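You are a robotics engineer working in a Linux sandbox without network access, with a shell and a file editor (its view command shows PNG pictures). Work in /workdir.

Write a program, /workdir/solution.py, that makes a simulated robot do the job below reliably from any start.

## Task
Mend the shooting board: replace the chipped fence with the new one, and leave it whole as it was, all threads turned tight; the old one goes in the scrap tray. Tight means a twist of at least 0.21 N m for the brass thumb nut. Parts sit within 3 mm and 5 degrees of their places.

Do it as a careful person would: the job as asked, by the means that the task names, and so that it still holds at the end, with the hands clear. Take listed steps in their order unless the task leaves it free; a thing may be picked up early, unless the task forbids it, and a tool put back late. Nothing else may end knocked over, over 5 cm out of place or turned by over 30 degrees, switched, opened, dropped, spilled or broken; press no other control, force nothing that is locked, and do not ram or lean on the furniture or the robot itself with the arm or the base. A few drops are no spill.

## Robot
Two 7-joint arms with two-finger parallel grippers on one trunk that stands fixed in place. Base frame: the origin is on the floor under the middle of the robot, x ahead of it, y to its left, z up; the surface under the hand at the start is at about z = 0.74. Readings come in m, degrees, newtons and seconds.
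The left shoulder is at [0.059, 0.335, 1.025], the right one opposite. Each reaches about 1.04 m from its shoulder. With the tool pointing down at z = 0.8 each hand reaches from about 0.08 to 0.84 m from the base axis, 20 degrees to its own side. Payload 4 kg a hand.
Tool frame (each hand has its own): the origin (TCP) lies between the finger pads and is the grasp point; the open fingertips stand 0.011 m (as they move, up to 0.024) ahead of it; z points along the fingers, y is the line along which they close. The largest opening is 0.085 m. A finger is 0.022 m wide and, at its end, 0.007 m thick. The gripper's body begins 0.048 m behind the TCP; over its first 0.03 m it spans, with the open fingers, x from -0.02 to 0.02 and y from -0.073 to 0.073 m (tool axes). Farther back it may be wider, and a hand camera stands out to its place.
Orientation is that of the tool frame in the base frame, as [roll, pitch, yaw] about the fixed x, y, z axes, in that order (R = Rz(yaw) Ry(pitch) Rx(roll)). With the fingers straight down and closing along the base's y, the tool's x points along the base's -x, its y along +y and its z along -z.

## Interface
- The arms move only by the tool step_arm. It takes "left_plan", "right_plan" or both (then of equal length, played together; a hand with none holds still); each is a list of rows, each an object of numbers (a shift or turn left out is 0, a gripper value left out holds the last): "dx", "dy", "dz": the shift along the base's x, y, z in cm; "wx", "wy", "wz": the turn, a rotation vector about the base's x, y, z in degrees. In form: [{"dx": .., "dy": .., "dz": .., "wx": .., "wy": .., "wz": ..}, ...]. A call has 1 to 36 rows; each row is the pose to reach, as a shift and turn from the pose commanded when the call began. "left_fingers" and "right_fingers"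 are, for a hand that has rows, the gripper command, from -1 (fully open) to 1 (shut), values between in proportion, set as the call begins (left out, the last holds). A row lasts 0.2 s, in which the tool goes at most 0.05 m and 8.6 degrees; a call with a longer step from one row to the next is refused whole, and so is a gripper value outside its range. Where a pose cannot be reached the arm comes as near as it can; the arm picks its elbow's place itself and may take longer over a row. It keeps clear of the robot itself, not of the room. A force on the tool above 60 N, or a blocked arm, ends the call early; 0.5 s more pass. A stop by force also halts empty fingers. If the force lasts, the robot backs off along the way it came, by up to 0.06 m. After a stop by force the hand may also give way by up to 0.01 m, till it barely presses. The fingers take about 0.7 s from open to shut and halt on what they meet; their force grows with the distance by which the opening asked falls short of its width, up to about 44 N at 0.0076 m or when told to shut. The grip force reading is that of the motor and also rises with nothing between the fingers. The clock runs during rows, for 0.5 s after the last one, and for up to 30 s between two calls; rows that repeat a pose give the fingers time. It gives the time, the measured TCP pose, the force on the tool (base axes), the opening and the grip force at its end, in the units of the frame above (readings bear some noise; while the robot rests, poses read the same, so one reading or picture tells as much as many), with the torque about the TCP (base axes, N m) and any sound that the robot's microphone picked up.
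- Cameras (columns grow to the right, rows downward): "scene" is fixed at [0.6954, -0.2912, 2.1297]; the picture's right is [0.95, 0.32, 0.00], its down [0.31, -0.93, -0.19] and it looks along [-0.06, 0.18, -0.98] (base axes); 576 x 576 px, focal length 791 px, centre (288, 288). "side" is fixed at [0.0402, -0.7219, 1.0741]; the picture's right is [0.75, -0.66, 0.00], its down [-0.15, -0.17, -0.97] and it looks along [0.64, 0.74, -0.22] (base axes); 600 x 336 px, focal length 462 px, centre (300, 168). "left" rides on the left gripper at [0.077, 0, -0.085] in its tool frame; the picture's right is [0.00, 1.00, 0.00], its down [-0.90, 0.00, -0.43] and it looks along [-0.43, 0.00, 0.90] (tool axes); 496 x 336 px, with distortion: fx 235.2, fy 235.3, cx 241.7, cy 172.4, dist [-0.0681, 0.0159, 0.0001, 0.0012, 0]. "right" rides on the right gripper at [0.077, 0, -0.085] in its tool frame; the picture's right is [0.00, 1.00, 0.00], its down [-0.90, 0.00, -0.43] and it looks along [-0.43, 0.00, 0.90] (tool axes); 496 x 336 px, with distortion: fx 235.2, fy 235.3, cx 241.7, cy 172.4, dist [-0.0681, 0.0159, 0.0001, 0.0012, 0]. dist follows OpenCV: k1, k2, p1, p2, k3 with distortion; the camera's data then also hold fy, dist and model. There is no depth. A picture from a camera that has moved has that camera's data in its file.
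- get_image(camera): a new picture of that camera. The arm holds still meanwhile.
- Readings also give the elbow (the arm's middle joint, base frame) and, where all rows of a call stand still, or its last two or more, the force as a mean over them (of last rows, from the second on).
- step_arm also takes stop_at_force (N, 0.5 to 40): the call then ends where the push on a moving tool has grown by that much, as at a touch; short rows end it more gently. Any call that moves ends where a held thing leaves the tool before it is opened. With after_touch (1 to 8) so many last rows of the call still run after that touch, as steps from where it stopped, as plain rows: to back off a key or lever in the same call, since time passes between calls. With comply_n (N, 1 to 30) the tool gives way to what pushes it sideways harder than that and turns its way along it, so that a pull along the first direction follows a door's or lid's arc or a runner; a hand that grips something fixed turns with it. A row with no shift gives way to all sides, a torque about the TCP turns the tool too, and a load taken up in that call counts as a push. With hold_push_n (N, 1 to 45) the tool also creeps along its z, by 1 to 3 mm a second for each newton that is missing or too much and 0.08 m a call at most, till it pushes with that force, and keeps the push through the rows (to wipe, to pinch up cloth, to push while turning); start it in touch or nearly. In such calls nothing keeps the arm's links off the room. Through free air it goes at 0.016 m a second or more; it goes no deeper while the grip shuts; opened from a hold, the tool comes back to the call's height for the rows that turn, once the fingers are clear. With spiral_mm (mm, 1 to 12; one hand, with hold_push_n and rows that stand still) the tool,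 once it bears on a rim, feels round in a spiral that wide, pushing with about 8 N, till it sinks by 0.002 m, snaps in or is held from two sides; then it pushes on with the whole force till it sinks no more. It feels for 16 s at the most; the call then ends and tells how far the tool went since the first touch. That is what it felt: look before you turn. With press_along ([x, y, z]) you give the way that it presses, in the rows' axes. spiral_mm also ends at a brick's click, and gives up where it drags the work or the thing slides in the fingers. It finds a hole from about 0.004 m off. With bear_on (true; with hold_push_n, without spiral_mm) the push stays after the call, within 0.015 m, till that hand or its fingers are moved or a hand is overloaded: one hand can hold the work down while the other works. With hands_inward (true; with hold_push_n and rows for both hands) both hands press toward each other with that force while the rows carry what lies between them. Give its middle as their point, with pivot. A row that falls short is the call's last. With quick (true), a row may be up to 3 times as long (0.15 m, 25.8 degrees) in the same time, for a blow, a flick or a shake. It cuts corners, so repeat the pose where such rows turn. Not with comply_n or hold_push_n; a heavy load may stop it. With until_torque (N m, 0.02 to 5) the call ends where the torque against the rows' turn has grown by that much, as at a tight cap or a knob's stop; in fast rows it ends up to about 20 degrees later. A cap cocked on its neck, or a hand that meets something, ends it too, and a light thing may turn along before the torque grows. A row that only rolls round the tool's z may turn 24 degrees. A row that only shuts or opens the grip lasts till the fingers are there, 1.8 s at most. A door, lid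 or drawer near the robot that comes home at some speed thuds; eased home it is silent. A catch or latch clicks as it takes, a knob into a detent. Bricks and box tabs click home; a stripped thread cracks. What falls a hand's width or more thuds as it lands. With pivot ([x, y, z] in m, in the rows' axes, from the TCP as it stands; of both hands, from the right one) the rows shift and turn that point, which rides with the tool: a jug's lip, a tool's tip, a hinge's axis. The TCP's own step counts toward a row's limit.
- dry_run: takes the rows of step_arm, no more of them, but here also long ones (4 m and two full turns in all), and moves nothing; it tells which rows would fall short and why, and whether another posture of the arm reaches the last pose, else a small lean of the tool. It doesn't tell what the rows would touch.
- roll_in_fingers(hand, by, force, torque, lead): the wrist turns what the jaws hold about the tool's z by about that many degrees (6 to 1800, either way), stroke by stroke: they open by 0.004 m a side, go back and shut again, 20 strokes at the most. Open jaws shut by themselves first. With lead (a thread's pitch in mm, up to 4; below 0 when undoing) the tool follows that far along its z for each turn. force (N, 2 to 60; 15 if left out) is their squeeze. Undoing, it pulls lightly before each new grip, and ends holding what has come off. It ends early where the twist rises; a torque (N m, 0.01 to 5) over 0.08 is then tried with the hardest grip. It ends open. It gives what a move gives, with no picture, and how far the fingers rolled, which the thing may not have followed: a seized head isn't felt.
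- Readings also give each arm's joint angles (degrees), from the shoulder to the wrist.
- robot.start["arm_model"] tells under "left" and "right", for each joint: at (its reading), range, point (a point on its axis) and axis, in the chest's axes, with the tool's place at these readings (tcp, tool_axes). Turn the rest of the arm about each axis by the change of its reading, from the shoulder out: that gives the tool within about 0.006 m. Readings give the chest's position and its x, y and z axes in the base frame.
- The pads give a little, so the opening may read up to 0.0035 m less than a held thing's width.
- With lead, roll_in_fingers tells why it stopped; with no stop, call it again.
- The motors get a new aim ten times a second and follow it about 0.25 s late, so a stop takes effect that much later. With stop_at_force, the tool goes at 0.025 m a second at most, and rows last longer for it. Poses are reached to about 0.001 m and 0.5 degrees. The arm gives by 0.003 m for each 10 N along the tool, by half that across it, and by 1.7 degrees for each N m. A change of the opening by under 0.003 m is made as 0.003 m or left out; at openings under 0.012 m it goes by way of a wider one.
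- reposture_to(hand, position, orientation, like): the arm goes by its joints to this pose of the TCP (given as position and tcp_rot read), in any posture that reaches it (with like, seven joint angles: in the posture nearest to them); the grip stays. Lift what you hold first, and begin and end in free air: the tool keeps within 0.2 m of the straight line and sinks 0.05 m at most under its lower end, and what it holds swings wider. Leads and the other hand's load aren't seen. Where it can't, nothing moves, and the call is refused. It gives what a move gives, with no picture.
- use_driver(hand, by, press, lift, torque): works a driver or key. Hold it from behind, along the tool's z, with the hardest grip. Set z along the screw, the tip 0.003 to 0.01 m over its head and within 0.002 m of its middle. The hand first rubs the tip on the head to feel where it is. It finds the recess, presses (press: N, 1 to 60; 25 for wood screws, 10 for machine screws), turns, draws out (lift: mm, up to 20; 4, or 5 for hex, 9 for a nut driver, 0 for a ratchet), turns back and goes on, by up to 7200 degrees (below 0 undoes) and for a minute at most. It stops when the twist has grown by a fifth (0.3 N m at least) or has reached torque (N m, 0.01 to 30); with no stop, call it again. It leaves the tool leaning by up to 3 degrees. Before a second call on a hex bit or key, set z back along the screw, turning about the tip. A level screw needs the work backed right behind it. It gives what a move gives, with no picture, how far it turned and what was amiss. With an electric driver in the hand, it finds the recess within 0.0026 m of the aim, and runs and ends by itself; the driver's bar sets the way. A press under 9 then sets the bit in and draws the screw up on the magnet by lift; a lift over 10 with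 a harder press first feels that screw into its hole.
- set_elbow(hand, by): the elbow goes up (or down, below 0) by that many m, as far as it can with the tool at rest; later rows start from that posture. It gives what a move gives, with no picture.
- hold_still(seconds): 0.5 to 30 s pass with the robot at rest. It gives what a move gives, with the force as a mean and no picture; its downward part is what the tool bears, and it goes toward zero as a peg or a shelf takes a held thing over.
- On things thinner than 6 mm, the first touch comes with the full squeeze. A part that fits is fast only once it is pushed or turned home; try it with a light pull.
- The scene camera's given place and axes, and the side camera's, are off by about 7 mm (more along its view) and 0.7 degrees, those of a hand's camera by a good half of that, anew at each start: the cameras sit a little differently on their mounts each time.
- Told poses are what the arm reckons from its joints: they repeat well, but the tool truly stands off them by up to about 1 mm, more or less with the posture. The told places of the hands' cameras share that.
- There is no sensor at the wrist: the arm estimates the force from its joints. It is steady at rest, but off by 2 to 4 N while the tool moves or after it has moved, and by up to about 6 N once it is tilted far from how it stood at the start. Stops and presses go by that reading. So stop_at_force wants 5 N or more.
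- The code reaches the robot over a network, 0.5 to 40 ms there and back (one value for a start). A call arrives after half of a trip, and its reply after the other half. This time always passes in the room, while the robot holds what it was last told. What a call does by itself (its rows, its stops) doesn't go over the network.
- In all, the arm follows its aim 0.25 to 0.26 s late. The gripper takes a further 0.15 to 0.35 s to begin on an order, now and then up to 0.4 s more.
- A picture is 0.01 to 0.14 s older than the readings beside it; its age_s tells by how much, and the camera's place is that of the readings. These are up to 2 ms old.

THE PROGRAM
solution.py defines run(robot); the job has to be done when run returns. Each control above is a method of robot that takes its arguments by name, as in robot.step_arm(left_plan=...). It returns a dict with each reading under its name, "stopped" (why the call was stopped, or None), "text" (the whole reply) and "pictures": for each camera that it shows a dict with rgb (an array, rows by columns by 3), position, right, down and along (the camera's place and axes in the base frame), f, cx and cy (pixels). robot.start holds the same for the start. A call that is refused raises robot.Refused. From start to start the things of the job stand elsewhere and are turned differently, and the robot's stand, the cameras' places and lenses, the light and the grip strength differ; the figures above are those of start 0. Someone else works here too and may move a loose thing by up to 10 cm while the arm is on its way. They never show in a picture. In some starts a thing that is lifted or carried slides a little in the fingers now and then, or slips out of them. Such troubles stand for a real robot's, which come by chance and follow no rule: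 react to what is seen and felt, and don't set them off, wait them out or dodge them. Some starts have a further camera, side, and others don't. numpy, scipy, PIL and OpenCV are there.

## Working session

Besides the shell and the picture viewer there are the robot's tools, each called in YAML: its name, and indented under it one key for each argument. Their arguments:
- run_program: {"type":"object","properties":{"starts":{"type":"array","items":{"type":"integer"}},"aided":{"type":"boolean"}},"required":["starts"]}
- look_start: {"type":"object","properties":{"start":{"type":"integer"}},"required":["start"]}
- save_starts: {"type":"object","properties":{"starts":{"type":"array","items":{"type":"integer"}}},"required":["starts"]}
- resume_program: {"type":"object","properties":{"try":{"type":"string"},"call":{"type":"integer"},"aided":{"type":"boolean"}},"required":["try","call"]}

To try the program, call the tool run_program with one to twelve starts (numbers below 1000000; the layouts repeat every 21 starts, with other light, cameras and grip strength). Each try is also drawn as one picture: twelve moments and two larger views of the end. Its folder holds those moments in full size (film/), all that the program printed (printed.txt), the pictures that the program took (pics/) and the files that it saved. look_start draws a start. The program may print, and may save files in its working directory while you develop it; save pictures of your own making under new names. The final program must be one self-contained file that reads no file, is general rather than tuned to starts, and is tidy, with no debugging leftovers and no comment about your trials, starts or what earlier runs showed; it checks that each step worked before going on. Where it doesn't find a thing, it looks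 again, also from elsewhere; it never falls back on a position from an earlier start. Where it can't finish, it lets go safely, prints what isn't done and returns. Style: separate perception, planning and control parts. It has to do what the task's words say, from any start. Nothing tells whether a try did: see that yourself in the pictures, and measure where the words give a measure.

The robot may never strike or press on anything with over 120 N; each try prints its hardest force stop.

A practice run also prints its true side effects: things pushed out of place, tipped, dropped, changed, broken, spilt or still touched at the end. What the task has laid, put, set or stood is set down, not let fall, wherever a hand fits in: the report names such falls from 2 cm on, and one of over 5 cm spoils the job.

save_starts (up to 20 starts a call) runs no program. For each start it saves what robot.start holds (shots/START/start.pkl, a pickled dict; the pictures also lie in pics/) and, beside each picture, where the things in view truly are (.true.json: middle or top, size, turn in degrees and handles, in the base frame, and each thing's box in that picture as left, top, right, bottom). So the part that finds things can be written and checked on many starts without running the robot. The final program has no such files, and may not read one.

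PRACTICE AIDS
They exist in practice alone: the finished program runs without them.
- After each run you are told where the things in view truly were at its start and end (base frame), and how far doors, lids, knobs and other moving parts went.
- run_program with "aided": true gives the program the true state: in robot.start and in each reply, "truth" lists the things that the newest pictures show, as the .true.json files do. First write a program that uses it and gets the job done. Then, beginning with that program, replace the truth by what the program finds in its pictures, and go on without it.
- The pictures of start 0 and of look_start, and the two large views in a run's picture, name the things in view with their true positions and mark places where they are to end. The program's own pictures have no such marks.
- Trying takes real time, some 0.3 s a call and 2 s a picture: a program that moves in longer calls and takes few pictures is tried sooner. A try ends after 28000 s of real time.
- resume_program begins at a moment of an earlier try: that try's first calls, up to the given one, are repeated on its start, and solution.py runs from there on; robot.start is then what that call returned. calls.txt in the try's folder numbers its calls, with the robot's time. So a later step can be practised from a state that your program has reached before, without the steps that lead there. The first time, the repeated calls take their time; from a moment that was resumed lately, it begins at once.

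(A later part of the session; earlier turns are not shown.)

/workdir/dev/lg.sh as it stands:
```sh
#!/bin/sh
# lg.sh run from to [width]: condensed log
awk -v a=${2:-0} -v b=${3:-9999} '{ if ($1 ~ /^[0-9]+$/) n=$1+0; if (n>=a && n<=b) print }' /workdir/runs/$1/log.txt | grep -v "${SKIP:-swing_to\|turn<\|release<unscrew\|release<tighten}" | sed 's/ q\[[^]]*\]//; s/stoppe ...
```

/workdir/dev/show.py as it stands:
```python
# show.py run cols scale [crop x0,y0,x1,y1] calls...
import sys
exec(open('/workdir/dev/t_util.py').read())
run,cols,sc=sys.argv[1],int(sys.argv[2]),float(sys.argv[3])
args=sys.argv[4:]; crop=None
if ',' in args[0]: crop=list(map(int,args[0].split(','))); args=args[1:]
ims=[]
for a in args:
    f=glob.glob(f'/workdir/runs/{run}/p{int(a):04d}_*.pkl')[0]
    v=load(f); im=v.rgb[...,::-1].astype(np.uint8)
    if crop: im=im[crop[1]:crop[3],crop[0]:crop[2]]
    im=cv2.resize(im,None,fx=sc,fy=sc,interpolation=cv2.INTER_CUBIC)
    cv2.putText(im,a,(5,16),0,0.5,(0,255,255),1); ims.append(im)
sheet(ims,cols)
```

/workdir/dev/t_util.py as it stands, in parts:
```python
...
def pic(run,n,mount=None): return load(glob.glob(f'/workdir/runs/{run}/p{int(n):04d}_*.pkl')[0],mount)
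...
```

```bash
cd /workdir && sed -n 331,610p src/p5_job.py
```

```text
    # ---- Onto the studs -----------------------------------------------------------------------------

    def line_up(self, seat, height):
        """Hold the load over its seat with its underside at this height above the board's underside."""
        hand, bench, station = self.hand, self.bench, raised(seat, height - seat[2, 3])
        for _ in range(8):
            view = hand.look()
            if not bench.see_load(view, hand):
                raise Trouble(f"the {hand.load.kind.name} cannot be made out in the fingers")
            if not bench.see_board(view):
                self.lift()
                bench.search(hand, bench.board)
                return False
            error = difference(self.tool_for(bench.board.frame @ station), hand.frame)
            if np.linalg.norm(error[:2]) > 0.01:
                return False
            if np.linalg.norm(error[:2]) < 0.0004 and abs(error[2]) < 0.002 and np.abs(error[3:]).max() < 0.5:
                break
            hand.move(displaced(hand.aim, error), step=0.005)
        return True

    def slide_on(self, seat):
        """Bring the load down over the stud or studs until it rests on its seat."""
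        hand, part, board = self.hand, self.hand.load, self.bench.board

        def height():
            return (inverse(board.frame) @ part.frame)[2, 3]

        for _ in range(5):
            hand.travel(self.tool_for(board.frame @ seat))
            if not self.line_up(seat, STUD_TOP + 0.003):
                continue
            for _ in range(6):
                hand.ease_down(height() - seat[2, 3] + 0.004)
                if height() < seat[2, 3] + 0.002:
                    return
                if hand.wiggle(0.0009, 0.5):
                    continue
                if height() > STUD_TOP - 0.002:
                    break
                hand.move(raised(hand.aim, hand.lag() + 0.002))
                if not self.line_up(seat, height()):
                    break
            self.lift()
        raise Trouble(f"the {part.kind.name} does not go over the studs")

    def check_seated(self, parts):
        """Make sure in a picture that these parts sit in their places."""
        bench, view = self.bench, self.hand.look()
        if not bench.see_board(view):
            bench.board.lost = True
            raise Trouble("the board has moved")
        for part in parts:
            fit = fit_pose(view, part.kind, part.frame, (0.002, 0.002, 0.002, 0.5, 1, 1), bench.others(part),
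                           reaches=(5, 3, 2, 2))
            if not fit.good or np.linalg.norm(difference(fit.frame, part.frame)[:3]) > 0.003:
                raise Trouble(f"the {part.kind.name} does not sit in its place")

    # ---- Threads ------------------------------------------------------------------------------------

    def strokes_for(self, nut):
        strokes = self.arm.strokes_for(self.bench.board.frame @ nut.seat)
        if strokes is None:
            raise Trouble("the stud is out of reach")
        return strokes

    def reach_round(self, nut):
        """Put the open fingers round a nut on its stud."""
        self.find(nut)
        _, grip, _ = self.strokes_for(nut)
        self.reach_down(level(*place_of(nut.frame), self.arm.azimuth(nut.frame)) @ grip, NUT.width + 0.014)

    def swing_to(self, nut, grip, twist):
        """With the open fingers round a nut, turn the hand to this twist and close on it again."""
        hand, frame = self.hand, level(*place_of(nut.frame), self.arm.azimuth(nut.frame))
        now = wrap(heading_of(hand.aim) - yaw_of(frame))
        path = screw_path(frame @ spin("z", now) @ grip, frame[:2, 3], twist - now, turn_step=20)
        if not hand.follow(path, quick=True) or not hand.grip(NUT.width):
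            hand.release()
            hand.back_off(0.03)
            raise Trouble("the fingers did not close on the nut")

    def turn(self, nut, angle, **options):
        """Turn the gripped nut, following its thread up or down. Returns the angle turned."""
        hand, board = self.hand, self.bench.board
        height, heading = nut.local[2, 3] - nut.seat[2, 3], heading_of(hand.aim)

        def height_after(turned):
            return np.clip(height + turned / 360 * PITCH, 0, THREAD_TURN / 360 * PITCH)

        if not hand.follow(screw_path(hand.aim, nut.frame[:2, 3], angle, height_after(angle) - height), **options):
            angle = angle / 2 + wrap(heading_of(hand.aim) - heading - angle / 2)
        elif abs(angle) > 40:    # the stud holds the hand over its true place
            shift = 0.6 * difference(hand.frame, hand.aim)[:3] * (1, 1, 0)
            board.local, hand.aim = displaced(board.local, shift), displaced(hand.aim, shift)
        self.bench.seat(nut, height_after(angle))
        return angle

    def unscrew(self, nut):
        """Undo a nut stroke by stroke and lift it off."""
        hand = self.hand
        self.reach_round(nut)
        _, grip, swing = self.strokes_for(nut)
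        for _ in range(int(1.5 * THREAD_TURN / (2 * swing))):
            self.swing_to(nut, grip, -swing)
            at_tip = nut.local[2, 3] - nut.seat[2, 3] > (THREAD_TURN - swing) / 360 * PITCH
            self.turn(nut, swing if at_tip else 2 * swing)
            if at_tip:
                loose = inverse(hand.frame) @ level(*place_of(nut.frame), heading_of(hand.frame))
                if hand.comes_up():
                    nut.put_at(hand.frame @ loose, hand)
                    hand.load = nut
                    self.lift()
                    return
                self.turn(nut, swing)
            hand.release()
        raise Trouble("the nut does not come off")

    def start_thread(self, nut):
        """Put the held nut on its stud's tip and turn it until a pull shows that the thread has caught."""
        hand, tip = self.hand, THREAD_TURN / 360 * PITCH
        swing = min(self.strokes_for(nut)[2], 70)
        for _ in range(4):
            self.slide_on(raised(nut.seat, tip))
            hand.move(raised(hand.aim, hand.lag() - 0.001))
            hand.follow(screw_path(hand.aim, nut.frame[:2, 3], -swing, -swing / 360 * PITCH))
            if not hand.comes_up():
                hand.release()
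                self.bench.seat(nut, tip - swing / 360 * PITCH)
                return
            self.lift()
        raise Trouble("the thread does not catch")

    def tighten(self, nut):
        """Run a nut down stroke by stroke until the twist it holds is measured to be tight."""
        hand, (_, grip, swing) = self.hand, self.strokes_for(nut)
        for _ in range(int(1.5 * THREAD_TURN / (2 * swing)) + 4):
            self.swing_to(nut, grip, swing)
            room = 2 * swing
            if (nut.local[2, 3] - nut.seat[2, 3]) / PITCH * 360 - 180 > room:
                self.turn(nut, -room)
                hand.release()
                continue
            twists = []
            room += self.turn(nut, 16 - room, until_torque=0.35)
            while room >= 4 and len(twists) < 10 and (len(twists) < 3 or np.mean(twists[-3:]) < TIGHT_TWIST + 0.05):
                room += self.turn(nut, -4)
                twists.append(hand.torque[2])
            loaded = hand.torque[2]
            hand.release()
            if loaded - hand.torque[2] > TIGHT_TWIST:
                self.bench.seat(nut)
                return
        raise Trouble("the nut does not get tight")


class Job:
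    """The steps of the repair. Each can be begun afresh after a Trouble."""

    def __init__(self, robot):
        self.robot, self.bench = robot, Bench(robot)
        self.right, self.left = Handler(robot, "right", self.bench), Handler(robot, "left", self.bench)

    def steps(self):
        bench = self.bench
        near, far = bench.nuts
        return [("find the board and the new fence", self.survey),
                ("take off the near nut", lambda: self.take_off(near, (-0.01, 0.0))),
                ("take off the far nut", lambda: self.take_off(far, (0.06, 0.0))),
                ("take off the clamping bar", lambda: self.take_off(bench.bar, (0.03, -0.127))),
                ("take off the chipped fence", lambda: self.take_off(bench.old, (0.03, 0.07))),
                ("lay the chipped fence in the scrap tray", self.scrap),
                ("fit the new fence", lambda: self.fit_block(bench.new)),
                ("fit the clamping bar", lambda: self.fit_block(bench.bar)),
                ("screw on and tighten the far nut", lambda: self.fit_nut(far)),
                ("screw on and tighten the near nut", lambda: self.fit_nut(near)),
                ("check the mended board", self.inspect)]

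    def survey(self):
        self.left.park()
        if not self.right.hand.calibrated:
            self.right.calibrate()
        self.bench.search(self.right.hand, self.bench.new)

    def take_off(self, part, aside):
        """Take a part off the studs and lay it on the deck, near a point given in the board's frame."""
        right, bench = self.right, self.bench
        if part.lost:
            right.find(part)
        if part.kind is NUT and part.fitted:
            right.unscrew(part)
        elif bench.is_in_the_way(part) or part is bench.old and part.frame[1, 3] < bench.board.frame[1, 3] - 0.07:
            right.pick(part, bench.board.frame @ pose((*aside, BOARD_TOP + 0.02)))
        else:
            return
        right.lay_aside(transform(bench.board.frame, (*aside, 0)))

    def scrap(self):
        left, bench = self.left, self.bench
        self.right.park()
        if not left.hand.calibrated:
            left.calibrate()
        left.find(bench.tray)
        left.pick(bench.old, raised(bench.tray.frame, 0.006))
        for _ in range(5):
            expected = bench.tray.frame
            left.hand.travel(left.tool_for(raised(expected, TRAY.height + 0.012)))
            view = left.hand.look()
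            bench.see_load(view, left.hand)
            if not bench.see_lying(view, bench.tray):
                bench.search(left.hand, bench.tray)
            elif np.linalg.norm(difference(bench.tray.frame, expected)[:2]) < 0.015:
                left.set_down(raised(bench.tray.frame, 0.006))
                break
        error = difference(bench.old.frame, bench.tray.frame)
        if left.hand.load or bench.old.lost or np.linalg.norm(error[:3]) > 0.02:
            raise Trouble("the chipped fence is not in the tray")

    def fit_block(self, part):
        right, bench = self.right, self.bench
        self.left.park()
        right.pick(part, bench.board.frame @ part.seat)
        right.slide_on(part.seat)
        right.hand.release()
        bench.seat(part)
        right.hand.back_off(0.06)
        right.check_seated([part])

    def fit_nut(self, nut):
        right = self.right
        if nut.fitted:
            right.reach_round(nut)
        else:
            lean = right.strokes_for(nut)[0]
            right.pick(nut, self.bench.board.frame @ nut.seat, lambda grasp: grasp.lean == lean)
            right.start_thread(nut)
        right.tighten(nut)
        right.hand.back_off(0.04)

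    def inspect(self):
        right, bench = self.right, self.bench
        right.find(bench.bar)
        right.hand.travel(right.arm.viewpoint(BAR, bench.bar.frame, 0.09), Hand.FULL_OPENING)
        right.check_seated([bench.bar, *bench.nuts])

    def empty_hands(self):
        for handler in (self.left, self.right):
            if handler.hand.load is not None:
                handler.lay_aside(place_of(handler.hand.frame))

    def attempt(self, step):
        """Do a step, beginning afresh with empty hands after a trouble; tells whether it got done."""
        for _ in range(ATTEMPTS):
            try:
                self.empty_hands()
                step()
                return True
            except (Trouble, self.robot.Refused) as trouble:
                print(f"Trouble: {trouble}.")
        return False

    def run(self):
        steps = self.steps()
        while steps and self.attempt(steps[0][1]):
            steps.pop(0)
        self.attempt(self.left.park)
        self.attempt(self.right.park)
        print("Not done: " + "; ".join(name for name, _ in steps) + "." if steps else "The board is mended.")


def run(robot):
    Job(robot).run()
```

run_program:
  starts: [0]
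  aided: true

```text
start 0: the program ran to its end; ended at 529 s after 264 calls; force stops 0; side effects: none; picture: runs/013_start0/film.png
truly, at the start (base frame, m): new fence middle [0.644, -0.346, 0.752], turned -10.0 degrees; clamping bar middle [0.67, -0.085, 0.803], turned -90.0 degrees; brass thumb nut middle [0.62, -0.085, 0.818], turned -90.0 degrees; brass thumb nut middle [0.72, -0.085, 0.818], turned -90.0 degrees; chipped fence middle [0.67, -0.085, 0.784], turned -90.0 degrees; scrap tray top [0.645, 0.247, 0.746], turned -90.0 degrees; scrap tray middle [0.645, 0.247, 0.756], turned -90.0 degrees; shooting board middle [0.64, -0.015, 0.781], turned -90.0 degrees
truly, at the end (base frame, m): new fence middle [0.644, -0.346, 0.752], turned -10.0 degrees; clamping bar middle [0.55, -0.233, 0.747], turned -90.0 degrees; brass thumb nut middle [0.63, -0.014, 0.78], turned 45.0 degrees; brass thumb nut middle [0.7, -0.015, 0.78], turned 72.0 degrees; chipped fence middle [0.67, 0.056, 0.784], turned -90.0 degrees; scrap tray top [0.645, 0.247, 0.746], turned -90.0 degrees; scrap tray middle [0.645, 0.247, 0.756], turned -90.0 degrees
Trouble: the left hand did not get to where it was sent.
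Trouble: the left hand did not get to where it was sent.
Trouble: the left hand did not get to where it was sent.
Trouble: the left hand did not get to where it was sent.
Trouble: the left hand did not get to where it was sent.
Trouble: the left hand did not get to where it was sent.
Trouble: the left hand did not get to where it was sent.
Trouble: the left hand did not get to where it was sent.
Not done: lay the chipped fence in the scrap tray; fit the new fence; fit the clamping bar; screw on and tighten the far nut; screw on and tighten the near nut; check the mended board.
sim 528.9 calls 264 real 707
```

```bash
cd /workdir && dev/lg.sh 013_start0 0 9999 230 | head -150
```

```text
==== find the board and the new fence at call 0 t=0 real=0
   1 5s l travel<park<survey n24 p[419.7,450.0,1036.0] h0 e[-0.3,0.0,0.0,-0.2,-0.3,0.2] F[0.8,0.9,-0.9] Tz-0.12 o85.3/0  
   2 11s r travel<_overviews<search n27 p[513.3,-49.6,1084.5] h-0 e[0.1,0.4,-0.0,-0.0,-0.2,-0.2] F[0.2,-0.7,0.2] Tz0.07 o85.3/0  
   3 PIC right new[644,-346,752]/-10/0 bar[670,-85,803]/-90/0 nut[620,-85,818]/-90/0 nut[720,-85,818]/-90/0 chi[670,-85,784]/-90/0 board[640,-15,781]/-90/0
       discover board s0.92 c0.95/0.01 m[636.6,-18.6,751.5] y-0.1 t1 0.7s
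   4 15s r travel<calibrate<survey n14 p[596.0,13.1,891.2] h-74 e[0.5,-0.3,0.2,-0.2,0.0,0.1] F[-1.4,-0.7,-0.8] Tz0.06 o85.3/0  
   5 PIC right new[644,-346,752]/-10/0 bar[670,-85,803]/-90/0 nut[620,-85,818]/-90/0 nut[720,-85,818]/-90/0 chi[670,-85,784]/-90/0 board[640,-15,781]/-90/0
   6 19s r travel<calibrate<survey n14 p[549.5,-92.1,891.4] h27 e[0.2,-0.3,0.4,-0.0,-0.1,0.3] F[-0.7,0.1,-0.9] Tz0.13 o85.3/0  
   7 PIC right new[644,-346,752]/-10/0 bar[670,-85,803]/-90/0 nut[620,-85,818]/-90/0 nut[720,-85,818]/-90/0 chi[670,-85,784]/-90/0 board[640,-15,781]/-90/0
   8 22s r travel<calibrate<survey n14 p[661.4,-119.1,890.7] h126 e[0.5,-0.0,-0.3,0.1,0.2,-0.2] F[-1.5,0.7,-0.1] Tz-0.06 o85.3/0  
   9 PIC right new[644,-346,752]/-10/0 bar[670,-85,803]/-90/0 nut[620,-85,818]/-90/0 nut[720,-85,818]/-90/0 chi[670,-85,784]/-90/0 board[640,-15,781]/-90/0
       mount [-1.29, 0.52, -2.82, 0.41, -0.06, -0.03] [639.2, -16.5, 740.0] -0.01 misfit 1.8
       mount [-1.22, 0.62, -2.83, 0.43, -0.08, -0.04] [639.1, -16.5, 740.0] -0.01 misfit 2.0
  10 28s r travel<_overviews<search n20 p[513.3,-49.8,1084.5] h-0 e[0.1,0.2,-0.0,0.1,-0.2,-0.2] F[0.3,0.1,-0.8] Tz-0.08 o85.3/0  
  11 PIC right new[644,-346,752]/-10/0 bar[670,-85,803]/-90/0 nut[620,-85,818]/-90/0 nut[720,-85,818]/-90/0 chi[670,-85,784]/-90/0 board[640,-15,781]/-90/0
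       discover new fence s0.95 c1.00/0.00 m[643.5,-349.8,750.7] y80.0 t1 1.6s
==== take off the near nut at call 11 t=28 real=21
  12 32s r travel<find<reach_round n8 p[618.9,-86.3,891.8] h24 e[-0.2,0.2,-0.7,-0.1,0.1,0.3] F[-0.4,-0.4,-0.3] Tz0.01 o55.1/0  
  13 PIC right new[644,-346,752]/-10/0 bar[670,-85,803]/-90/0 nut[620,-85,818]/-90/0 nut[720,-85,818]/-90/0 chi[670,-85,784]/-90/0 board[640,-15,781]/-90/0
       fit see_board board s0.96 c0.99/0.00 m[639.0,-15.5,756.2] y0.0 t0 d[-0.2,1.0,0.2,-0.0,0.0,0.1]
  14 33s r travel<reach_down<reach_round n2 p[619.0,-84.7,869.2] h24 e[-0.1,0.8,-0.3,-0.2,0.1,0.1] F[-0.7,0.3,0.0] Tz0.0 o43.2/0  
  15 35s r move<reach_down<reach_round n8 p[619.4,-85.8,836.2] h24 e[0.3,-0.3,-0.3,-0.2,0.1,0.1] F[-0.2,0.7,0.5] Tz0.09 o43.2/0  
  55 165s r move<comes_up<unscrew n3 p[619.1,-85.3,847.2] h24 e[0.5,-0.1,-0.7,0.2,0.1,0.1] F[-2.8,-0.5,-2.9] Tz0.12 o28.7/43  
  56 166s r move<lift<unscrew n4 p[619.6,-85.1,862.2] h24 e[1.0,0.1,-0.2,0.2,0.1,0.1] F[-0.4,0.4,-2.1] Tz-0.15 o28.7/44  
  57 PIC right new[644,-346,752]/-10/0 bar[670,-85,803]/-90/0 nut[622,-85,844]/39/0 nut[720,-85,818]/-90/0 chi[670,-85,784]/-90/0 board[640,-15,781]/-90/0
       fit see_load nut s0.99 c1.00/0.00 m[620.5,-85.4,845.0] y24.1 t0 d[0.9,-0.4,0.4,-0.1,0.3,-0.0]
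  58 169s r travel<set_down<lay_aside n9 p[628.2,-15.5,811.6] h29 e[0.7,-0.5,-0.5,0.1,-0.1,0.0] F[-1.3,0.2,-0.2] Tz-0.01 o28.7/44  
  59 171s r move<set_down<lay_aside n9 p[628.3,-15.5,798.5] h29 e[0.8,-0.5,0.0,0.1,-0.1,0.0] F[-1.1,0.7,0.6] Tz-0.12 o28.7/44  STOP8 the force on the tool changed by as much as was asked
  60 172s r set_fingers<release<set_down n1 p[628.3,-15.5,798.4] h29 e[0.8,-0.5,-0.1,0.1,-0.1,0.0] F[-0.9,1.1,0.4] Tz-0.12 o40.0/0  
  61 174s r move<back_off<set_down n5 p[628.2,-15.7,853.6] h29 e[0.8,-0.4,0.1,0.1,-0.1,0.0] F[-1.2,0.1,-0.5] Tz-0.14 o40.0/0  
  62 PIC right new[644,-346,752]/-10/0 bar[670,-85,803]/-90/0 nut[630,-14,780]/45/0 nut[720,-85,818]/-90/0 chi[670,-85,784]/-90/0 board[640,-15,781]/-90/0
       fit see_lying nut s0.98 c1.00/0.00 m[629.0,-15.2,781.7] y29.3 t0 d[0.5,0.1,0.8,-0.0,0.0,-0.0]
==== take off the far nut at call 62 t=174 real=214
  63 175s r travel<find<reach_round n5 p[709.9,-89.1,892.0] h21 e[0.6,-0.4,-0.0,0.1,0.0,-0.2] F[-1.0,1.0,0.3] Tz-0.14 o56.0/0  
  64 PIC right new[644,-346,752]/-10/0 bar[670,-85,803]/-90/0 nut[630,-14,780]/45/0 nut[720,-85,818]/-90/0 chi[670,-85,784]/-90/0 board[640,-15,781]/-90/0
       fit see_board board s0.93 c0.99/0.00 m[638.6,-15.3,756.3] y-0.0 t0 d[0.1,-0.0,0.3,-0.0,0.1,-0.1]
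  65 176s r travel<reach_down<reach_round n2 p[715.5,-86.7,871.1] h21 e[0.7,0.1,-0.5,-0.0,0.1,0.0] F[-1.6,0.5,0.2] Tz0.08 o42.9/0  
  66 178s r move<reach_down<reach_round n8 p[715.5,-86.9,837.8] h21 e[0.7,-0.1,-0.7,-0.1,0.1,-0.0] F[-0.5,0.2,1.2] Tz-0.13 o42.9/0  
 122 324s r move<comes_up<unscrew n4 p[715.8,-86.6,846.4] h21 e[0.2,-0.1,-4.0,0.1,0.3,0.1] F[-1.5,-0.3,-8.3] Tz0.09 o29.6/44  
 123 325s r move<comes_up<unscrew n2 p[715.8,-86.7,846.4] h21 e[0.2,-0.2,0.4,0.1,0.3,0.1] F[-3.5,-0.7,0.9] Tz0.08 o29.6/44  
 129 337s r move<comes_up<unscrew n4 p[714.9,-87.2,851.0] h21 e[-0.4,-0.5,0.2,-0.1,-0.2,-0.1] F[-1.0,0.6,-1.3] Tz-0.16 o28.7/44  
 130 338s r move<lift<unscrew n4 p[715.6,-87.6,865.6] h20 e[0.3,-0.9,0.3,-0.1,-0.0,-0.2] F[0.2,-0.1,-0.8] Tz-0.03 o28.7/44  
 131 PIC right new[644,-346,752]/-10/0 bar[670,-85,803]/-90/0 nut[630,-14,780]/45/0 nut[721,-86,845]/66/0 chi[670,-85,784]/-90/0 board[640,-15,781]/-90/0
       fit see_load nut s0.86 c1.00/0.00 m[719.3,-86.6,845.3] y20.5 t0 d[-0.3,-0.6,0.3,-0.0,0.1,-0.0]
 132 341s r travel<set_down<lay_aside n9 p[695.5,-16.8,815.5] h26 e[-0.1,-0.1,0.3,0.2,-0.1,-0.1] F[-0.1,0.0,0.0] Tz0.06 o28.7/44  
 133 343s r move<set_down<lay_aside n9 p[694.9,-17.2,801.1] h26 e[-0.7,-0.5,0.1,0.1,-0.0,-0.1] F[-0.6,-0.2,1.0] Tz0.31 o28.7/44  STOP8 the force on the tool changed by as much as was asked
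 134 344s r set_fingers<release<set_down n1 p[694.9,-17.2,801.0] h26 e[-0.7,-0.5,-0.0,0.1,-0.0,-0.1] F[-0.2,0.0,0.6] Tz0.31 o40.0/0  
 135 346s r move<back_off<set_down n5 p[682.1,-23.3,854.3] h26 e[-0.5,-0.2,0.2,0.2,0.0,-0.1] F[-0.8,1.3,0.2] Tz-0.1 o40.0/0  
 136 PIC right new[644,-346,752]/-10/0 bar[670,-85,803]/-90/0 nut[630,-14,780]/45/0 nut[700,-15,780]/72/0 chi[670,-85,784]/-90/0 board[640,-15,781]/-90/0
       fit see_lying nut s0.99 c1.00/0.00 m[698.5,-16.1,781.6] y26.5 t0 d[-0.7,-0.8,0.6,0.0,0.0,-0.0]
==== take off the clamping bar at call 136 t=346 real=495
 137 348s r travel<find<pick n8 p[669.3,-85.5,875.0] h0 e[0.1,-0.3,0.7,0.2,-0.1,0.0] F[-1.6,-0.2,-0.3] Tz-0.03 o51.9/0  
 138 PIC right new[644,-346,752]/-10/0 bar[670,-85,803]/-90/0 nut[630,-14,780]/45/0 nut[700,-15,780]/72/0 chi[670,-85,784]/-90/0 board[640,-15,781]/-90/0
       fit see_board board s0.98 c0.99/0.00 m[639.3,-15.7,756.4] y-0.1 t0 d[0.1,-0.5,0.4,-0.0,0.1,-0.1]
 139 350s r travel<reach_down<take n2 p[668.9,-85.8,852.6] h0 e[-0.4,-0.1,-0.0,0.2,-0.1,0.1] F[-0.5,0.4,-1.0] Tz0.01 o44.1/0  
 140 352s r move<reach_down<take n7 p[669.5,-86.3,822.9] h0 e[0.2,-0.6,-0.2,0.2,-0.1,0.1] F[-0.3,-0.5,0.6] Tz-0.01 o44.1/0  
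 141 353s r set_fingers<grip<take n1 p[669.6,-86.2,823.3] h0 e[0.3,-0.5,0.2,0.2,-0.1,0.1] F[-0.7,-0.4,0.5] Tz-0.09 o26.1/44  
 142 356s r move<lift<take n10 p[669.2,-86.2,863.7] h0 e[-0.4,0.0,0.2,0.2,-0.2,0.1] F[-1.4,0.0,-0.8] Tz0.0 o26.1/44  
 143 PIC right new[644,-346,752]/-10/0 bar[670,-86,844]/-90/0 nut[630,-14,780]/45/0 nut[700,-15,780]/72/0 chi[670,-85,784]/-90/0 board[640,-15,781]/-90/0
       fit see_load clamping bar s0.87 c0.87/0.00 m[669.2,-86.3,844.1] y-0.0 t0 d[0.2,-0.2,0.3,0.0,-0.1,0.1]
 144 360s r travel<set_down<lay_aside n17 p[548.7,-232.8,780.3] h0 e[-0.4,-0.1,-0.3,0.0,0.0,0.1] F[-0.3,0.7,-0.2] Tz0.07 o26.1/44  
 145 362s r move<set_down<lay_aside n9 p[549.3,-232.7,767.2] h0 e[0.2,-0.0,-0.0,0.0,0.0,0.1] F[-1.0,-0.1,1.0] Tz-0.03 o26.1/44  STOP8 the force on the tool changed by as much as was asked
 146 364s r set_fingers<release<set_down n1 p[549.3,-232.7,767.2] h0 e[0.2,-0.0,-0.0,0.0,0.0,0.1] F[-1.0,0.0,0.7] Tz-0.04 o36.8/0  
 147 365s r move<back_off<set_down n5 p[548.6,-232.0,822.2] h0 e[-0.4,0.8,-0.0,0.0,-0.1,0.1] F[-1.1,0.4,-0.8] Tz-0.01 o36.8/0  
 148 PIC right new[644,-346,752]/-10/0 bar[550,-233,747]/-90/0 nut[630,-14,780]/45/0 nut[700,-15,780]/72/0 chi[670,-85,784]/-90/0 board[640,-15,781]/-90/0
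       fit see_lying clamping bar s0.90 c0.99/0.00 m[548.7,-232.9,746.3] y0.0 t0 d[-0.5,-0.2,-0.7,0.0,0.4,0.1]
==== take off the chipped fence at call 148 t=365 real=518
 149 368s r travel<find<pick n9 p[668.9,-84.9,854.5] h0 e[-0.4,0.8,-0.9,0.1,-0.1,0.1] F[-1.6,0.6,-0.1] Tz0.08 o63.5/0  
 150 PIC right new[644,-346,752]/-10/0 bar[550,-233,747]/-90/0 nut[630,-14,780]/45/0 nut[700,-15,780]/72/0 chi[670,-85,784]/-90/0 board[640,-15,781]/-90/0
       fit see_board board s0.97 c1.00/0.00 m[639.5,-15.9,756.2] y-0.1 t0 d[0.2,-0.2,0.2,-0.0,0.1,-0.0]
 151 369s r travel<reach_down<take n3 p[666.8,-85.7,837.4] h0 e[-0.4,0.2,-0.1,-0.0,0.0,0.1] F[-0.5,0.4,0.1] Tz0.06 o55.7/0  
 152 371s r move<reach_down<take n9 p[666.7,-86.2,799.0] h0 e[-0.5,-0.3,-0.4,0.0,0.1,0.1] F[-0.6,0.7,0.5] Tz-0.05 o55.7/0  
 153 373s r set_fingers<grip<take n1 p[666.6,-86.2,799.1] h0 e[-0.6,-0.3,-0.3,0.0,0.1,0.1] F[-1.0,0.6,0.8] Tz-0.02 o38.0/43  
 154 376s r move<lift<take n14 p[667.0,-85.9,862.5] h0 e[0.4,0.3,-0.7,0.0,0.1,0.1] F[-0.9,-0.2,-1.9] Tz-0.15 o38.0/44  
 155 PIC right new[644,-346,752]/-10/0 bar[550,-233,747]/-90/0 nut[630,-14,780]/45/0 nut[700,-15,780]/72/0 chi[671,-86,847]/-90/0 board[640,-15,781]/-90/0
       fit see_load chipped fence s0.94 c1.00/0.05 m[669.7,-86.3,847.9] y-0.1 t0 d[-0.2,-0.4,0.3,0.0,0.2,0.0]
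 156 380s r travel<set_down<lay_aside n12 p[667.0,54.6,812.7] h-0 e[0.2,0.2,-0.3,0.1,-0.1,-0.2] F[-0.8,-0.3,-0.8] Tz0.16 o38.0/43  
 157 382s r move<set_down<lay_aside n9 p[666.6,54.9,799.1] h-0 e[-0.2,0.5,0.0,0.1,0.1,-0.2] F[-0.4,-0.2,0.1] Tz-0.08 o38.0/44  STOP8 the force on the tool changed by as much as was asked
 158 383s r set_fingers<release<set_down n1 p[666.6,55.0,799.0] h-0 e[-0.2,0.6,-0.1,0.1,0.1,-0.2] F[-0.3,-0.1,-0.2] Tz-0.08 o49.3/0  
 159 384s r move<back_off<set_down n5 p[659.5,55.1,854.0] h-0 e[0.5,0.7,0.5,0.1,0.1,-0.2] F[-1.2,0.4,-0.5] Tz-0.04 o49.3/0  
 160 PIC right new[644,-346,752]/-10/0 bar[550,-233,747]/-90/0 nut[630,-14,780]/45/0 nut[700,-15,780]/72/0 chi[670,56,784]/-90/0 board[640,-15,781]/-90/0
       fit see_lying chipped fence s0.95 c0.95/0.00 m[669.3,54.2,784.2] y-0.2 t0 d[-0.3,0.2,-0.1,-0.0,0.1,-0.1]
==== lay the chipped fence in the scrap tray at call 160 t=384 real=542
 161 388s r travel<park<scrap n17 p[419.5,-449.6,1036.3] h0 e[-0.5,0.4,0.3,0.0,0.0,0.2] F[-0.6,0.8,0.3] Tz-0.07 o85.3/0  
 162 393s l travel<calibrate<scrap n18 p[666.4,82.4,890.9] h231 e[-0.4,-0.0,-0.1,0.0,0.4,0.2] F[-0.1,2.2,-0.4] Tz0.05 o85.3/0  
 163 PIC left new[644,-346,752]/-10/0 bar[550,-233,747]/-90/0 nut[630,-14,780]/45/0 nut[700,-15,780]/72/0 chi[670,56,784]/-90/0 board[640,-15,781]/-90/0
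 164 396s l travel<calibrate<scrap n14 p[553.9,59.8,892.0] h-29 e[-0.1,-0.7,1.0,-0.2,-0.1,0.1] F[0.7,1.9,0.0] Tz-0.11 o85.3/0  
 165 PIC left new[644,-346,752]/-10/0 bar[550,-233,747]/-90/0 nut[630,-14,780]/45/0 nut[700,-15,780]/72/0 chi[670,56,784]/-90/0 board[640,-15,781]/-90/0
 166 400s l travel<calibrate<scrap n14 p[594.9,-47.2,890.4] h71 e[-0.2,-0.4,-0.6,0.3,-0.2,0.1] F[1.6,1.3,-2.1] Tz-0.05 o85.3/0  
 167 PIC left new[644,-346,752]/-10/0 bar[550,-233,747]/-90/0 nut[630,-14,780]/45/0 nut[700,-15,780]/72/0 chi[670,56,784]/-90/0 board[640,-15,781]/-90/0
       mount [-0.28, 0.99, 2.05, -0.37, 0.12, 0.05] [638.0, -15.7, 740.0] -0.52 misfit 1.4
       mount [-0.4, 0.93, 2.09, -0.39, 0.14, 0.06] [638.0, -15.8, 740.0] -0.53 misfit 1.2
 168 405s l travel<_overviews<search n13 p[513.2,-50.3,1084.3] h-0 e[-0.0,-0.3,-0.2,-0.3,-0.2,-0.0] F[1.1,0.4,0.9] Tz-0.09 o85.3/0  
 169 PIC left new[644,-346,752]/-10/0 bar[550,-233,747]/-90/0 nut[630,-14,780]/45/0 nut[700,-15,780]/72/0 chi[670,56,784]/-90/0 board[640,-15,781]/-90/0
       discover scrap tray s0.84 c1.00/0.00 m[645.6,249.2,755.5] y179.5 t0 0.5s
 170 408s l travel<find<scrap n11 p[645.4,249.0,891.7] h-0 e[-0.2,-0.2,-0.3,-0.4,-0.2,0.1] F[-1.4,0.2,-0.4] Tz-0.06 o85.3/0  
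 171 PIC left new[644,-346,752]/-10/0 bar[550,-233,747]/-90/0 nut[630,-14,780]/45/0 nut[700,-15,780]/72/0 chi[670,56,784]/-90/0 board[640,-15,781]/-90/0
       fit see_lying scrap tray s0.50 c0.86/0.00 m[641.9,246.5,755.5] y179.4 t0 d[-3.6,-2.7,-0.5,-0.0,-0.4,-0.2]
       discover scrap tray s0.50 c0.86/0.00 m[641.9,246.5,755.5] y-0.6 t0 0.4s
 172 411s l travel<_overviews<search n8 p[473.1,200.1,1084.6] h-0 e[-0.1,0.1,0.1,-0.3,-0.3,-0.1] F[0.6,1.2,-2.6] Tz-0.09 o85.3/0  
 173 PIC left new[644,-346,752]/-10/0 bar[550,-233,747]/-90/0 nut[630,-14,780]/45/0 nut[700,-15,780]/72/0 chi[670,56,784]/-90/0 board[640,-15,781]/-90/0
       discover scrap tray s0.87 c0.99/0.00 m[644.5,247.4,752.9] y-0.8 t0 0.4s
 174 413s l travel<_overviews<search n5 p[322.6,200.6,1084.3] h-0 e[-0.6,0.6,-0.2,-0.2,-0.3,-0.1] F[1.3,1.6,1.0] Tz-0.27 o85.3/0  
 175 PIC left new[644,-346,752]/-10/0 bar[550,-233,747]/-90/0 nut[630,-14,780]/45/0 nut[700,-15,780]/72/0 chi[670,56,784]/-90/0
       discover scrap tray s0.77 c1.00/0.00 m[645.7,245.8,755.5] y-0.7 t0 0.4s
 176 416s l travel<_overviews<search n9 p[512.9,-50.4,1084.0] h-0 e[-0.3,-0.4,-0.5,-0.3,-0.2,-0.0] F[-0.2,0.7,0.3] Tz-0.21 o85.3/0  
 177 PIC left new[644,-346,752]/-10/0 bar[550,-233,747]/-90/0 nut[630,-14,780]/45/0 nut[700,-15,780]/72/0 chi[670,56,784]/-90/0 board[640,-15,781]/-90/0
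       discover scrap tray s0.82 c0.99/0.00 m[645.8,248.4,756.2] y179.5 t0 0.4s
 178 417s l travel<_overviews<search n6 p[465.1,-62.4,1085.5] h-0 e[141.9,37.6,1.0,-0.3,-0.3,-0.0] F[0.2,0.9,0.5] Tz-0.2 o85.3/0  
!!!! Trouble('the left hand did not get to where it was sent')
==== lay the chipped fence in the scrap tray at call 178 t=417 real=576
 179 418s r travel<park<scrap n2 p[420.0,-449.3,1036.0] h0 e[0.0,0.7,0.0,-0.1,-0.0,0.2] F[-0.7,-0.4,-0.4] Tz0.06 o85.3/0  
 180 420s l travel<_overviews<search n8 p[473.2,200.6,1083.6] h0 e[-0.0,0.6,-0.9,-0.1,-0.1,0.3] F[0.6,2.5,-0.7] Tz-0.35 o85.3/0  
 181 PIC left new[644,-346,752]/-10/0 bar[550,-233,747]/-90/0 nut[630,-14,780]/45/0 nut[700,-15,780]/72/0 chi[670,56,784]/-90/0 board[640,-15,781]/-90/0
       discover scrap tray s0.81 c0.98/0.00 m[645.1,247.4,753.0] y-0.8 t0 0.5s
 182 423s l travel<find<scrap n8 p[645.7,247.4,890.1] h-1 e[0.6,0.0,-1.9,-0.0,0.0,0.2] F[1.9,1.8,-0.4] Tz-0.11 o85.3/0  
 183 PIC left new[644,-346,752]/-10/0 bar[550,-233,747]/-90/0 nut[630,-14,780]/45/0 nut[700,-15,780]/72/0 chi[670,56,784]/-90/0 board[640,-15,781]/-90/0
       fit see_lying scrap tray s0.51 c0.83/0.00 m[642.1,246.6,755.7] y-0.6 t0 d[-2.9,-0.7,-0.3,0.0,-0.3,0.2]
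       discover scrap tray s0.51 c0.84/0.00 m[642.1,246.6,755.7] y-0.6 t0 0.4s
 184 425s l travel<_overviews<search n8 p[473.0,200.6,1083.4] h-0 e[-0.2,0.6,-1.1,0.1,-0.0,-0.2] F[1.4,1.9,-1.4] Tz-0.16 o85.3/0  
 185 PIC left new[644,-346,752]/-10/0 bar[550,-233,747]/-90/0 nut[630,-14,780]/45/0 nut[700,-15,780]/72/0 chi[670,56,784]/-90/0 board[640,-15,781]/-90/0
       discover scrap tray s0.78 c0.97/0.00 m[644.7,247.4,753.0] y-0.8 t0 0.5s
 186 427s l travel<_overviews<search n5 p[323.2,200.2,1082.8] h-0 e[-0.0,0.2,-1.7,0.2,-0.0,-0.1] F[0.9,2.2,0.0] Tz-0.31 o85.3/0  
 187 PIC left new[644,-346,752]/-10/0 bar[550,-233,747]/-90/0 nut[630,-14,780]/45/0 nut[700,-15,780]/72/0 chi[670,56,784]/-90/0
       discover scrap tray s0.63 c1.00/0.00 m[645.2,246.1,756.2] y-0.5 t0 0.4s
 188 430s l travel<_overviews<search n9 p[513.7,-50.3,1083.3] h-0 e[0.5,-0.3,-1.2,0.2,0.1,-0.1] F[0.2,0.7,-0.4] Tz-0.11 o85.3/0  
 189 PIC left new[644,-346,752]/-10/0 bar[550,-233,747]/-90/0 nut[630,-14,780]/45/0 nut[700,-15,780]/72/0 chi[670,56,784]/-90/0 board[640,-15,781]/-90/0
       discover scrap tray s0.71 c1.00/0.00 m[646.0,250.0,754.8] y-0.7 t1 0.4s
 190 434s l travel<_overviews<search n6 p[456.8,-65.1,1083.9] h-0 e[133.6,34.9,-0.6,-0.1,-0.2,-0.0] F[0.1,2.0,-0.4] Tz-0.34 o85.3/0  
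!!!! Trouble('the left hand did not get to where it was sent')
==== lay the chipped fence in the scrap tray at call 190 t=434 real=594
 191 435s r travel<park<scrap n2 p[420.0,-449.3,1036.0] h0 e[0.0,0.7,0.0,-0.1,-0.0,0.2] F[-0.9,0.6,0.1] Tz0.02 o85.3/0  
 192 437s l travel<_overviews<search n8 p[473.1,200.8,1084.3] h-0 e[-0.1,0.8,-0.2,-0.1,-0.0,-0.0] F[-0.3,0.4,-1.0] Tz-0.24 o85.3/0  
 193 PIC left new[644,-346,752]/-10/0 bar[550,-233,747]/-90/0 nut[630,-14,780]/45/0 nut[700,-15,780]/72/0 chi[670,56,784]/-90/0 board[640,-15,781]/-90/0
       discover scrap tray s0.81 c0.97/0.00 m[646.1,246.5,754.9] y-0.7 t0 0.5s
 194 440s l travel<find<scrap n8 p[646.1,246.8,891.5] h-1 e[0.0,0.3,-0.5,0.3,0.3,-0.0] F[-0.2,1.3,-0.8] Tz-0.21 o85.3/0  
 195 PIC left new[644,-346,752]/-10/0 bar[550,-233,747]/-90/0 nut[630,-14,780]/45/0 nut[700,-15,780]/72/0 chi[670,56,784]/-90/0 board[640,-15,781]/-90/0
       fit see_lying scrap tray s0.53 c0.83/0.00 m[643.2,247.0,756.3] y-0.5 t0 d[-2.7,0.5,0.3,0.1,-0.5,0.2]
       discover scrap tray s0.53 c0.83/0.00 m[643.2,247.0,756.3] y-0.5 t0 0.4s
 196 443s l travel<_overviews<search n8 p[472.7,199.9,1084.4] h0 e[-0.5,-0.1,-0.1,-0.0,0.2,0.1] F[1.0,1.8,1.0] Tz-0.23 o85.3/0  
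 197 PIC left new[644,-346,752]/-10/0 bar[550,-233,747]/-90/0 nut[630,-14,780]/45/0 nut[700,-15,780]/72/0 chi[670,56,784]/-90/0 board[640,-15,781]/-90/0
       discover scrap tray s0.80 c0.98/0.00 m[647.3,246.7,754.8] y-0.6 t0 0.4s
 198 445s l travel<_overviews<search n5 p[322.9,200.4,1083.8] h-0 e[-0.3,0.4,-0.7,-0.0,0.1,-0.0] F[0.1,1.0,2.0] Tz-0.13 o85.3/0  
 199 PIC left new[644,-346,752]/-10/0 bar[550,-233,747]/-90/0 nut[630,-14,780]/45/0 nut[700,-15,780]/72/0 chi[670,56,784]/-90/0
       discover scrap tray s0.72 c1.00/0.00 m[647.2,245.0,756.1] y-0.4 t0 0.4s
 200 448s l travel<_overviews<search n9 p[513.0,-49.5,1084.1] h0 e[-0.2,0.5,-0.4,-0.0,0.3,0.1] F[0.3,2.1,-0.8] Tz-0.23 o85.3/0  
 201 PIC left new[644,-346,752]/-10/0 bar[550,-233,747]/-90/0 nut[630,-14,780]/45/0 nut[700,-15,780]/72/0 chi[670,56,784]/-90/0 board[640,-15,781]/-90/0
       discover scrap tray s0.82 c0.98/0.00 m[646.5,247.9,756.4] y-0.8 t0 0.4s
 202 449s l travel<_overviews<search n6 p[460.5,-63.3,1084.6] h0 e[137.3,36.7,0.1,0.0,0.2,0.0] F[1.6,0.2,0.3] Tz0.04 o85.3/0  
!!!! Trouble('the left hand did not get to where it was sent')
```

```bash
cd /workdir && cat dev/t_util.py && cat > dev/t8.py <<'EOF'
exec(open('dev/t_util.py').read())
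ims=[]
for n in (169,171,173):
    v,o,st=pic('013_start0',n)[:3] if False else (None,None,None)
EOF
python3 dev/show.py 013_start0 2 2 169 171 173 175
```

```text
import pickle,glob,json,sys,os,time,numpy as np,cv2
src=''.join(open(f).read() for f in sorted(glob.glob('/workdir/src/p[123]*.py' if os.environ.get('P3') else '/workdir/src/p[12]*.py')))
exec(compile(src,'core','exec'))
def toolof(L,h='right'): return pose(L[h+'_position'],Rotation.from_euler('xyz',L[h+'_tcp_rot'],degrees=True))
ORDER=[BOARD,TRAY,OLD_FENCE,NEW_FENCE,BAR,NUT,NUT]
def load(f,mount=None):
    d=pickle.load(open(f,"rb")); o,L=d[:2]
    c=list(o['pictures'])[0]
    if mount is None: mount=d[2]['hands'][c][1] if len(d)>2 and c!='scene' else np.eye(4)
    v=View(o['pictures'][c],mount,toolof(L,c),L[c+'_opening']) if c in('left','right') else View(o['pictures'][c])
    v.truth=o.get('truth',[]); v.name=f; v.believed=[]
    if len(d)>2:
        T=d[2]['things']
        for k,t in zip(ORDER,T):
            car={None:np.eye(4),'board':T[0][1],'left':toolof(L,'left'),'right':toolof(L,'right')}[t[0]]
            v.believed.append((k,None if t[1] is None else car@t[1],t[2]))
    return v
def pic(run,n,mount=None): return load(glob.glob(f'/workdir/runs/{run}/p{int(n):04d}_*.pkl')[0],mount)
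def others_of(v,i): return [(k,f) for j,(k,f,lost) in enumerate(v.believed) if j!=i and not lost]
KINDS={'new fence':NEW_FENCE,'chipped fence':OLD_FENCE,'clamping bar':BAR,'brass thumb nut':NUT,'shooting board':BOARD,'scrap tray':TRAY}
def things(truth):
    out=[]
    for t in truth:
        if t['name'] in KINDS and 'centre' in t:
            k=KINDS[t['name']]; c=t['centre']
            out.append((k,level(c[0],c[1],0.74 if k is BOARD else c[2]-k.height/2,t['yaw']+90)))
    return out
def draw(v,items,sc=2,others=()):
    im=cv2.resize(v.rgb[...,::-1].astype(np.uint8),None,fx=sc,fy=sc,interpolation=cv2.INTER_CUBIC)
    for i,(k,f) in enumerate(items):
        if f is None: continue
        O=Outline(v,k,f,list(others)+[it for j,it in enumerate(items) if j!=i and it[1] is not None])
        for u,ww in zip(O.pixels,O.weights): cv2.circle(im,tuple(np.round(((u+0.5)*sc-0.5)*16).astype(int)),14,(0,255,0) if ww>0.4 else (0,0,255),-1,cv2.LINE_AA,4)
    cv2.putText(im,getattr(v,'name','')[-30:],(5,16),0,0.5,(0,255,255),1)
    return im
def crop(v,im,point,sc,half=50):
    u=((v.project(np.array([point]))[0]+0.5)*sc).astype(int); h=int(half*sc)
    im=cv2.copyMakeBorder(im,h,h,h,h,cv2.BORDER_CONSTANT); u=np.clip(u,0,[im.shape[1]-2*h,im.shape[0]-2*h])
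    return im[u[1]:u[1]+2*h,u[0]:u[0]+2*h].copy()
def sheet(ims,cols,out='/workdir/out/a.png'):
    H=max(i.shape[0] for i in ims);W=max(i.shape[1] for i in ims)
    M=np.zeros(((len(ims)+cols-1)//cols*H,cols*W,3),np.uint8)
    for k,i in enumerate(ims): M[k//cols*H:k//cols*H+i.shape[0],k%cols*W:k%cols*W+i.shape[1]]=i
    cv2.imwrite(out,M)
def r1(v,n=1): return np.round(np.asarray(v,float),n).tolist()
```

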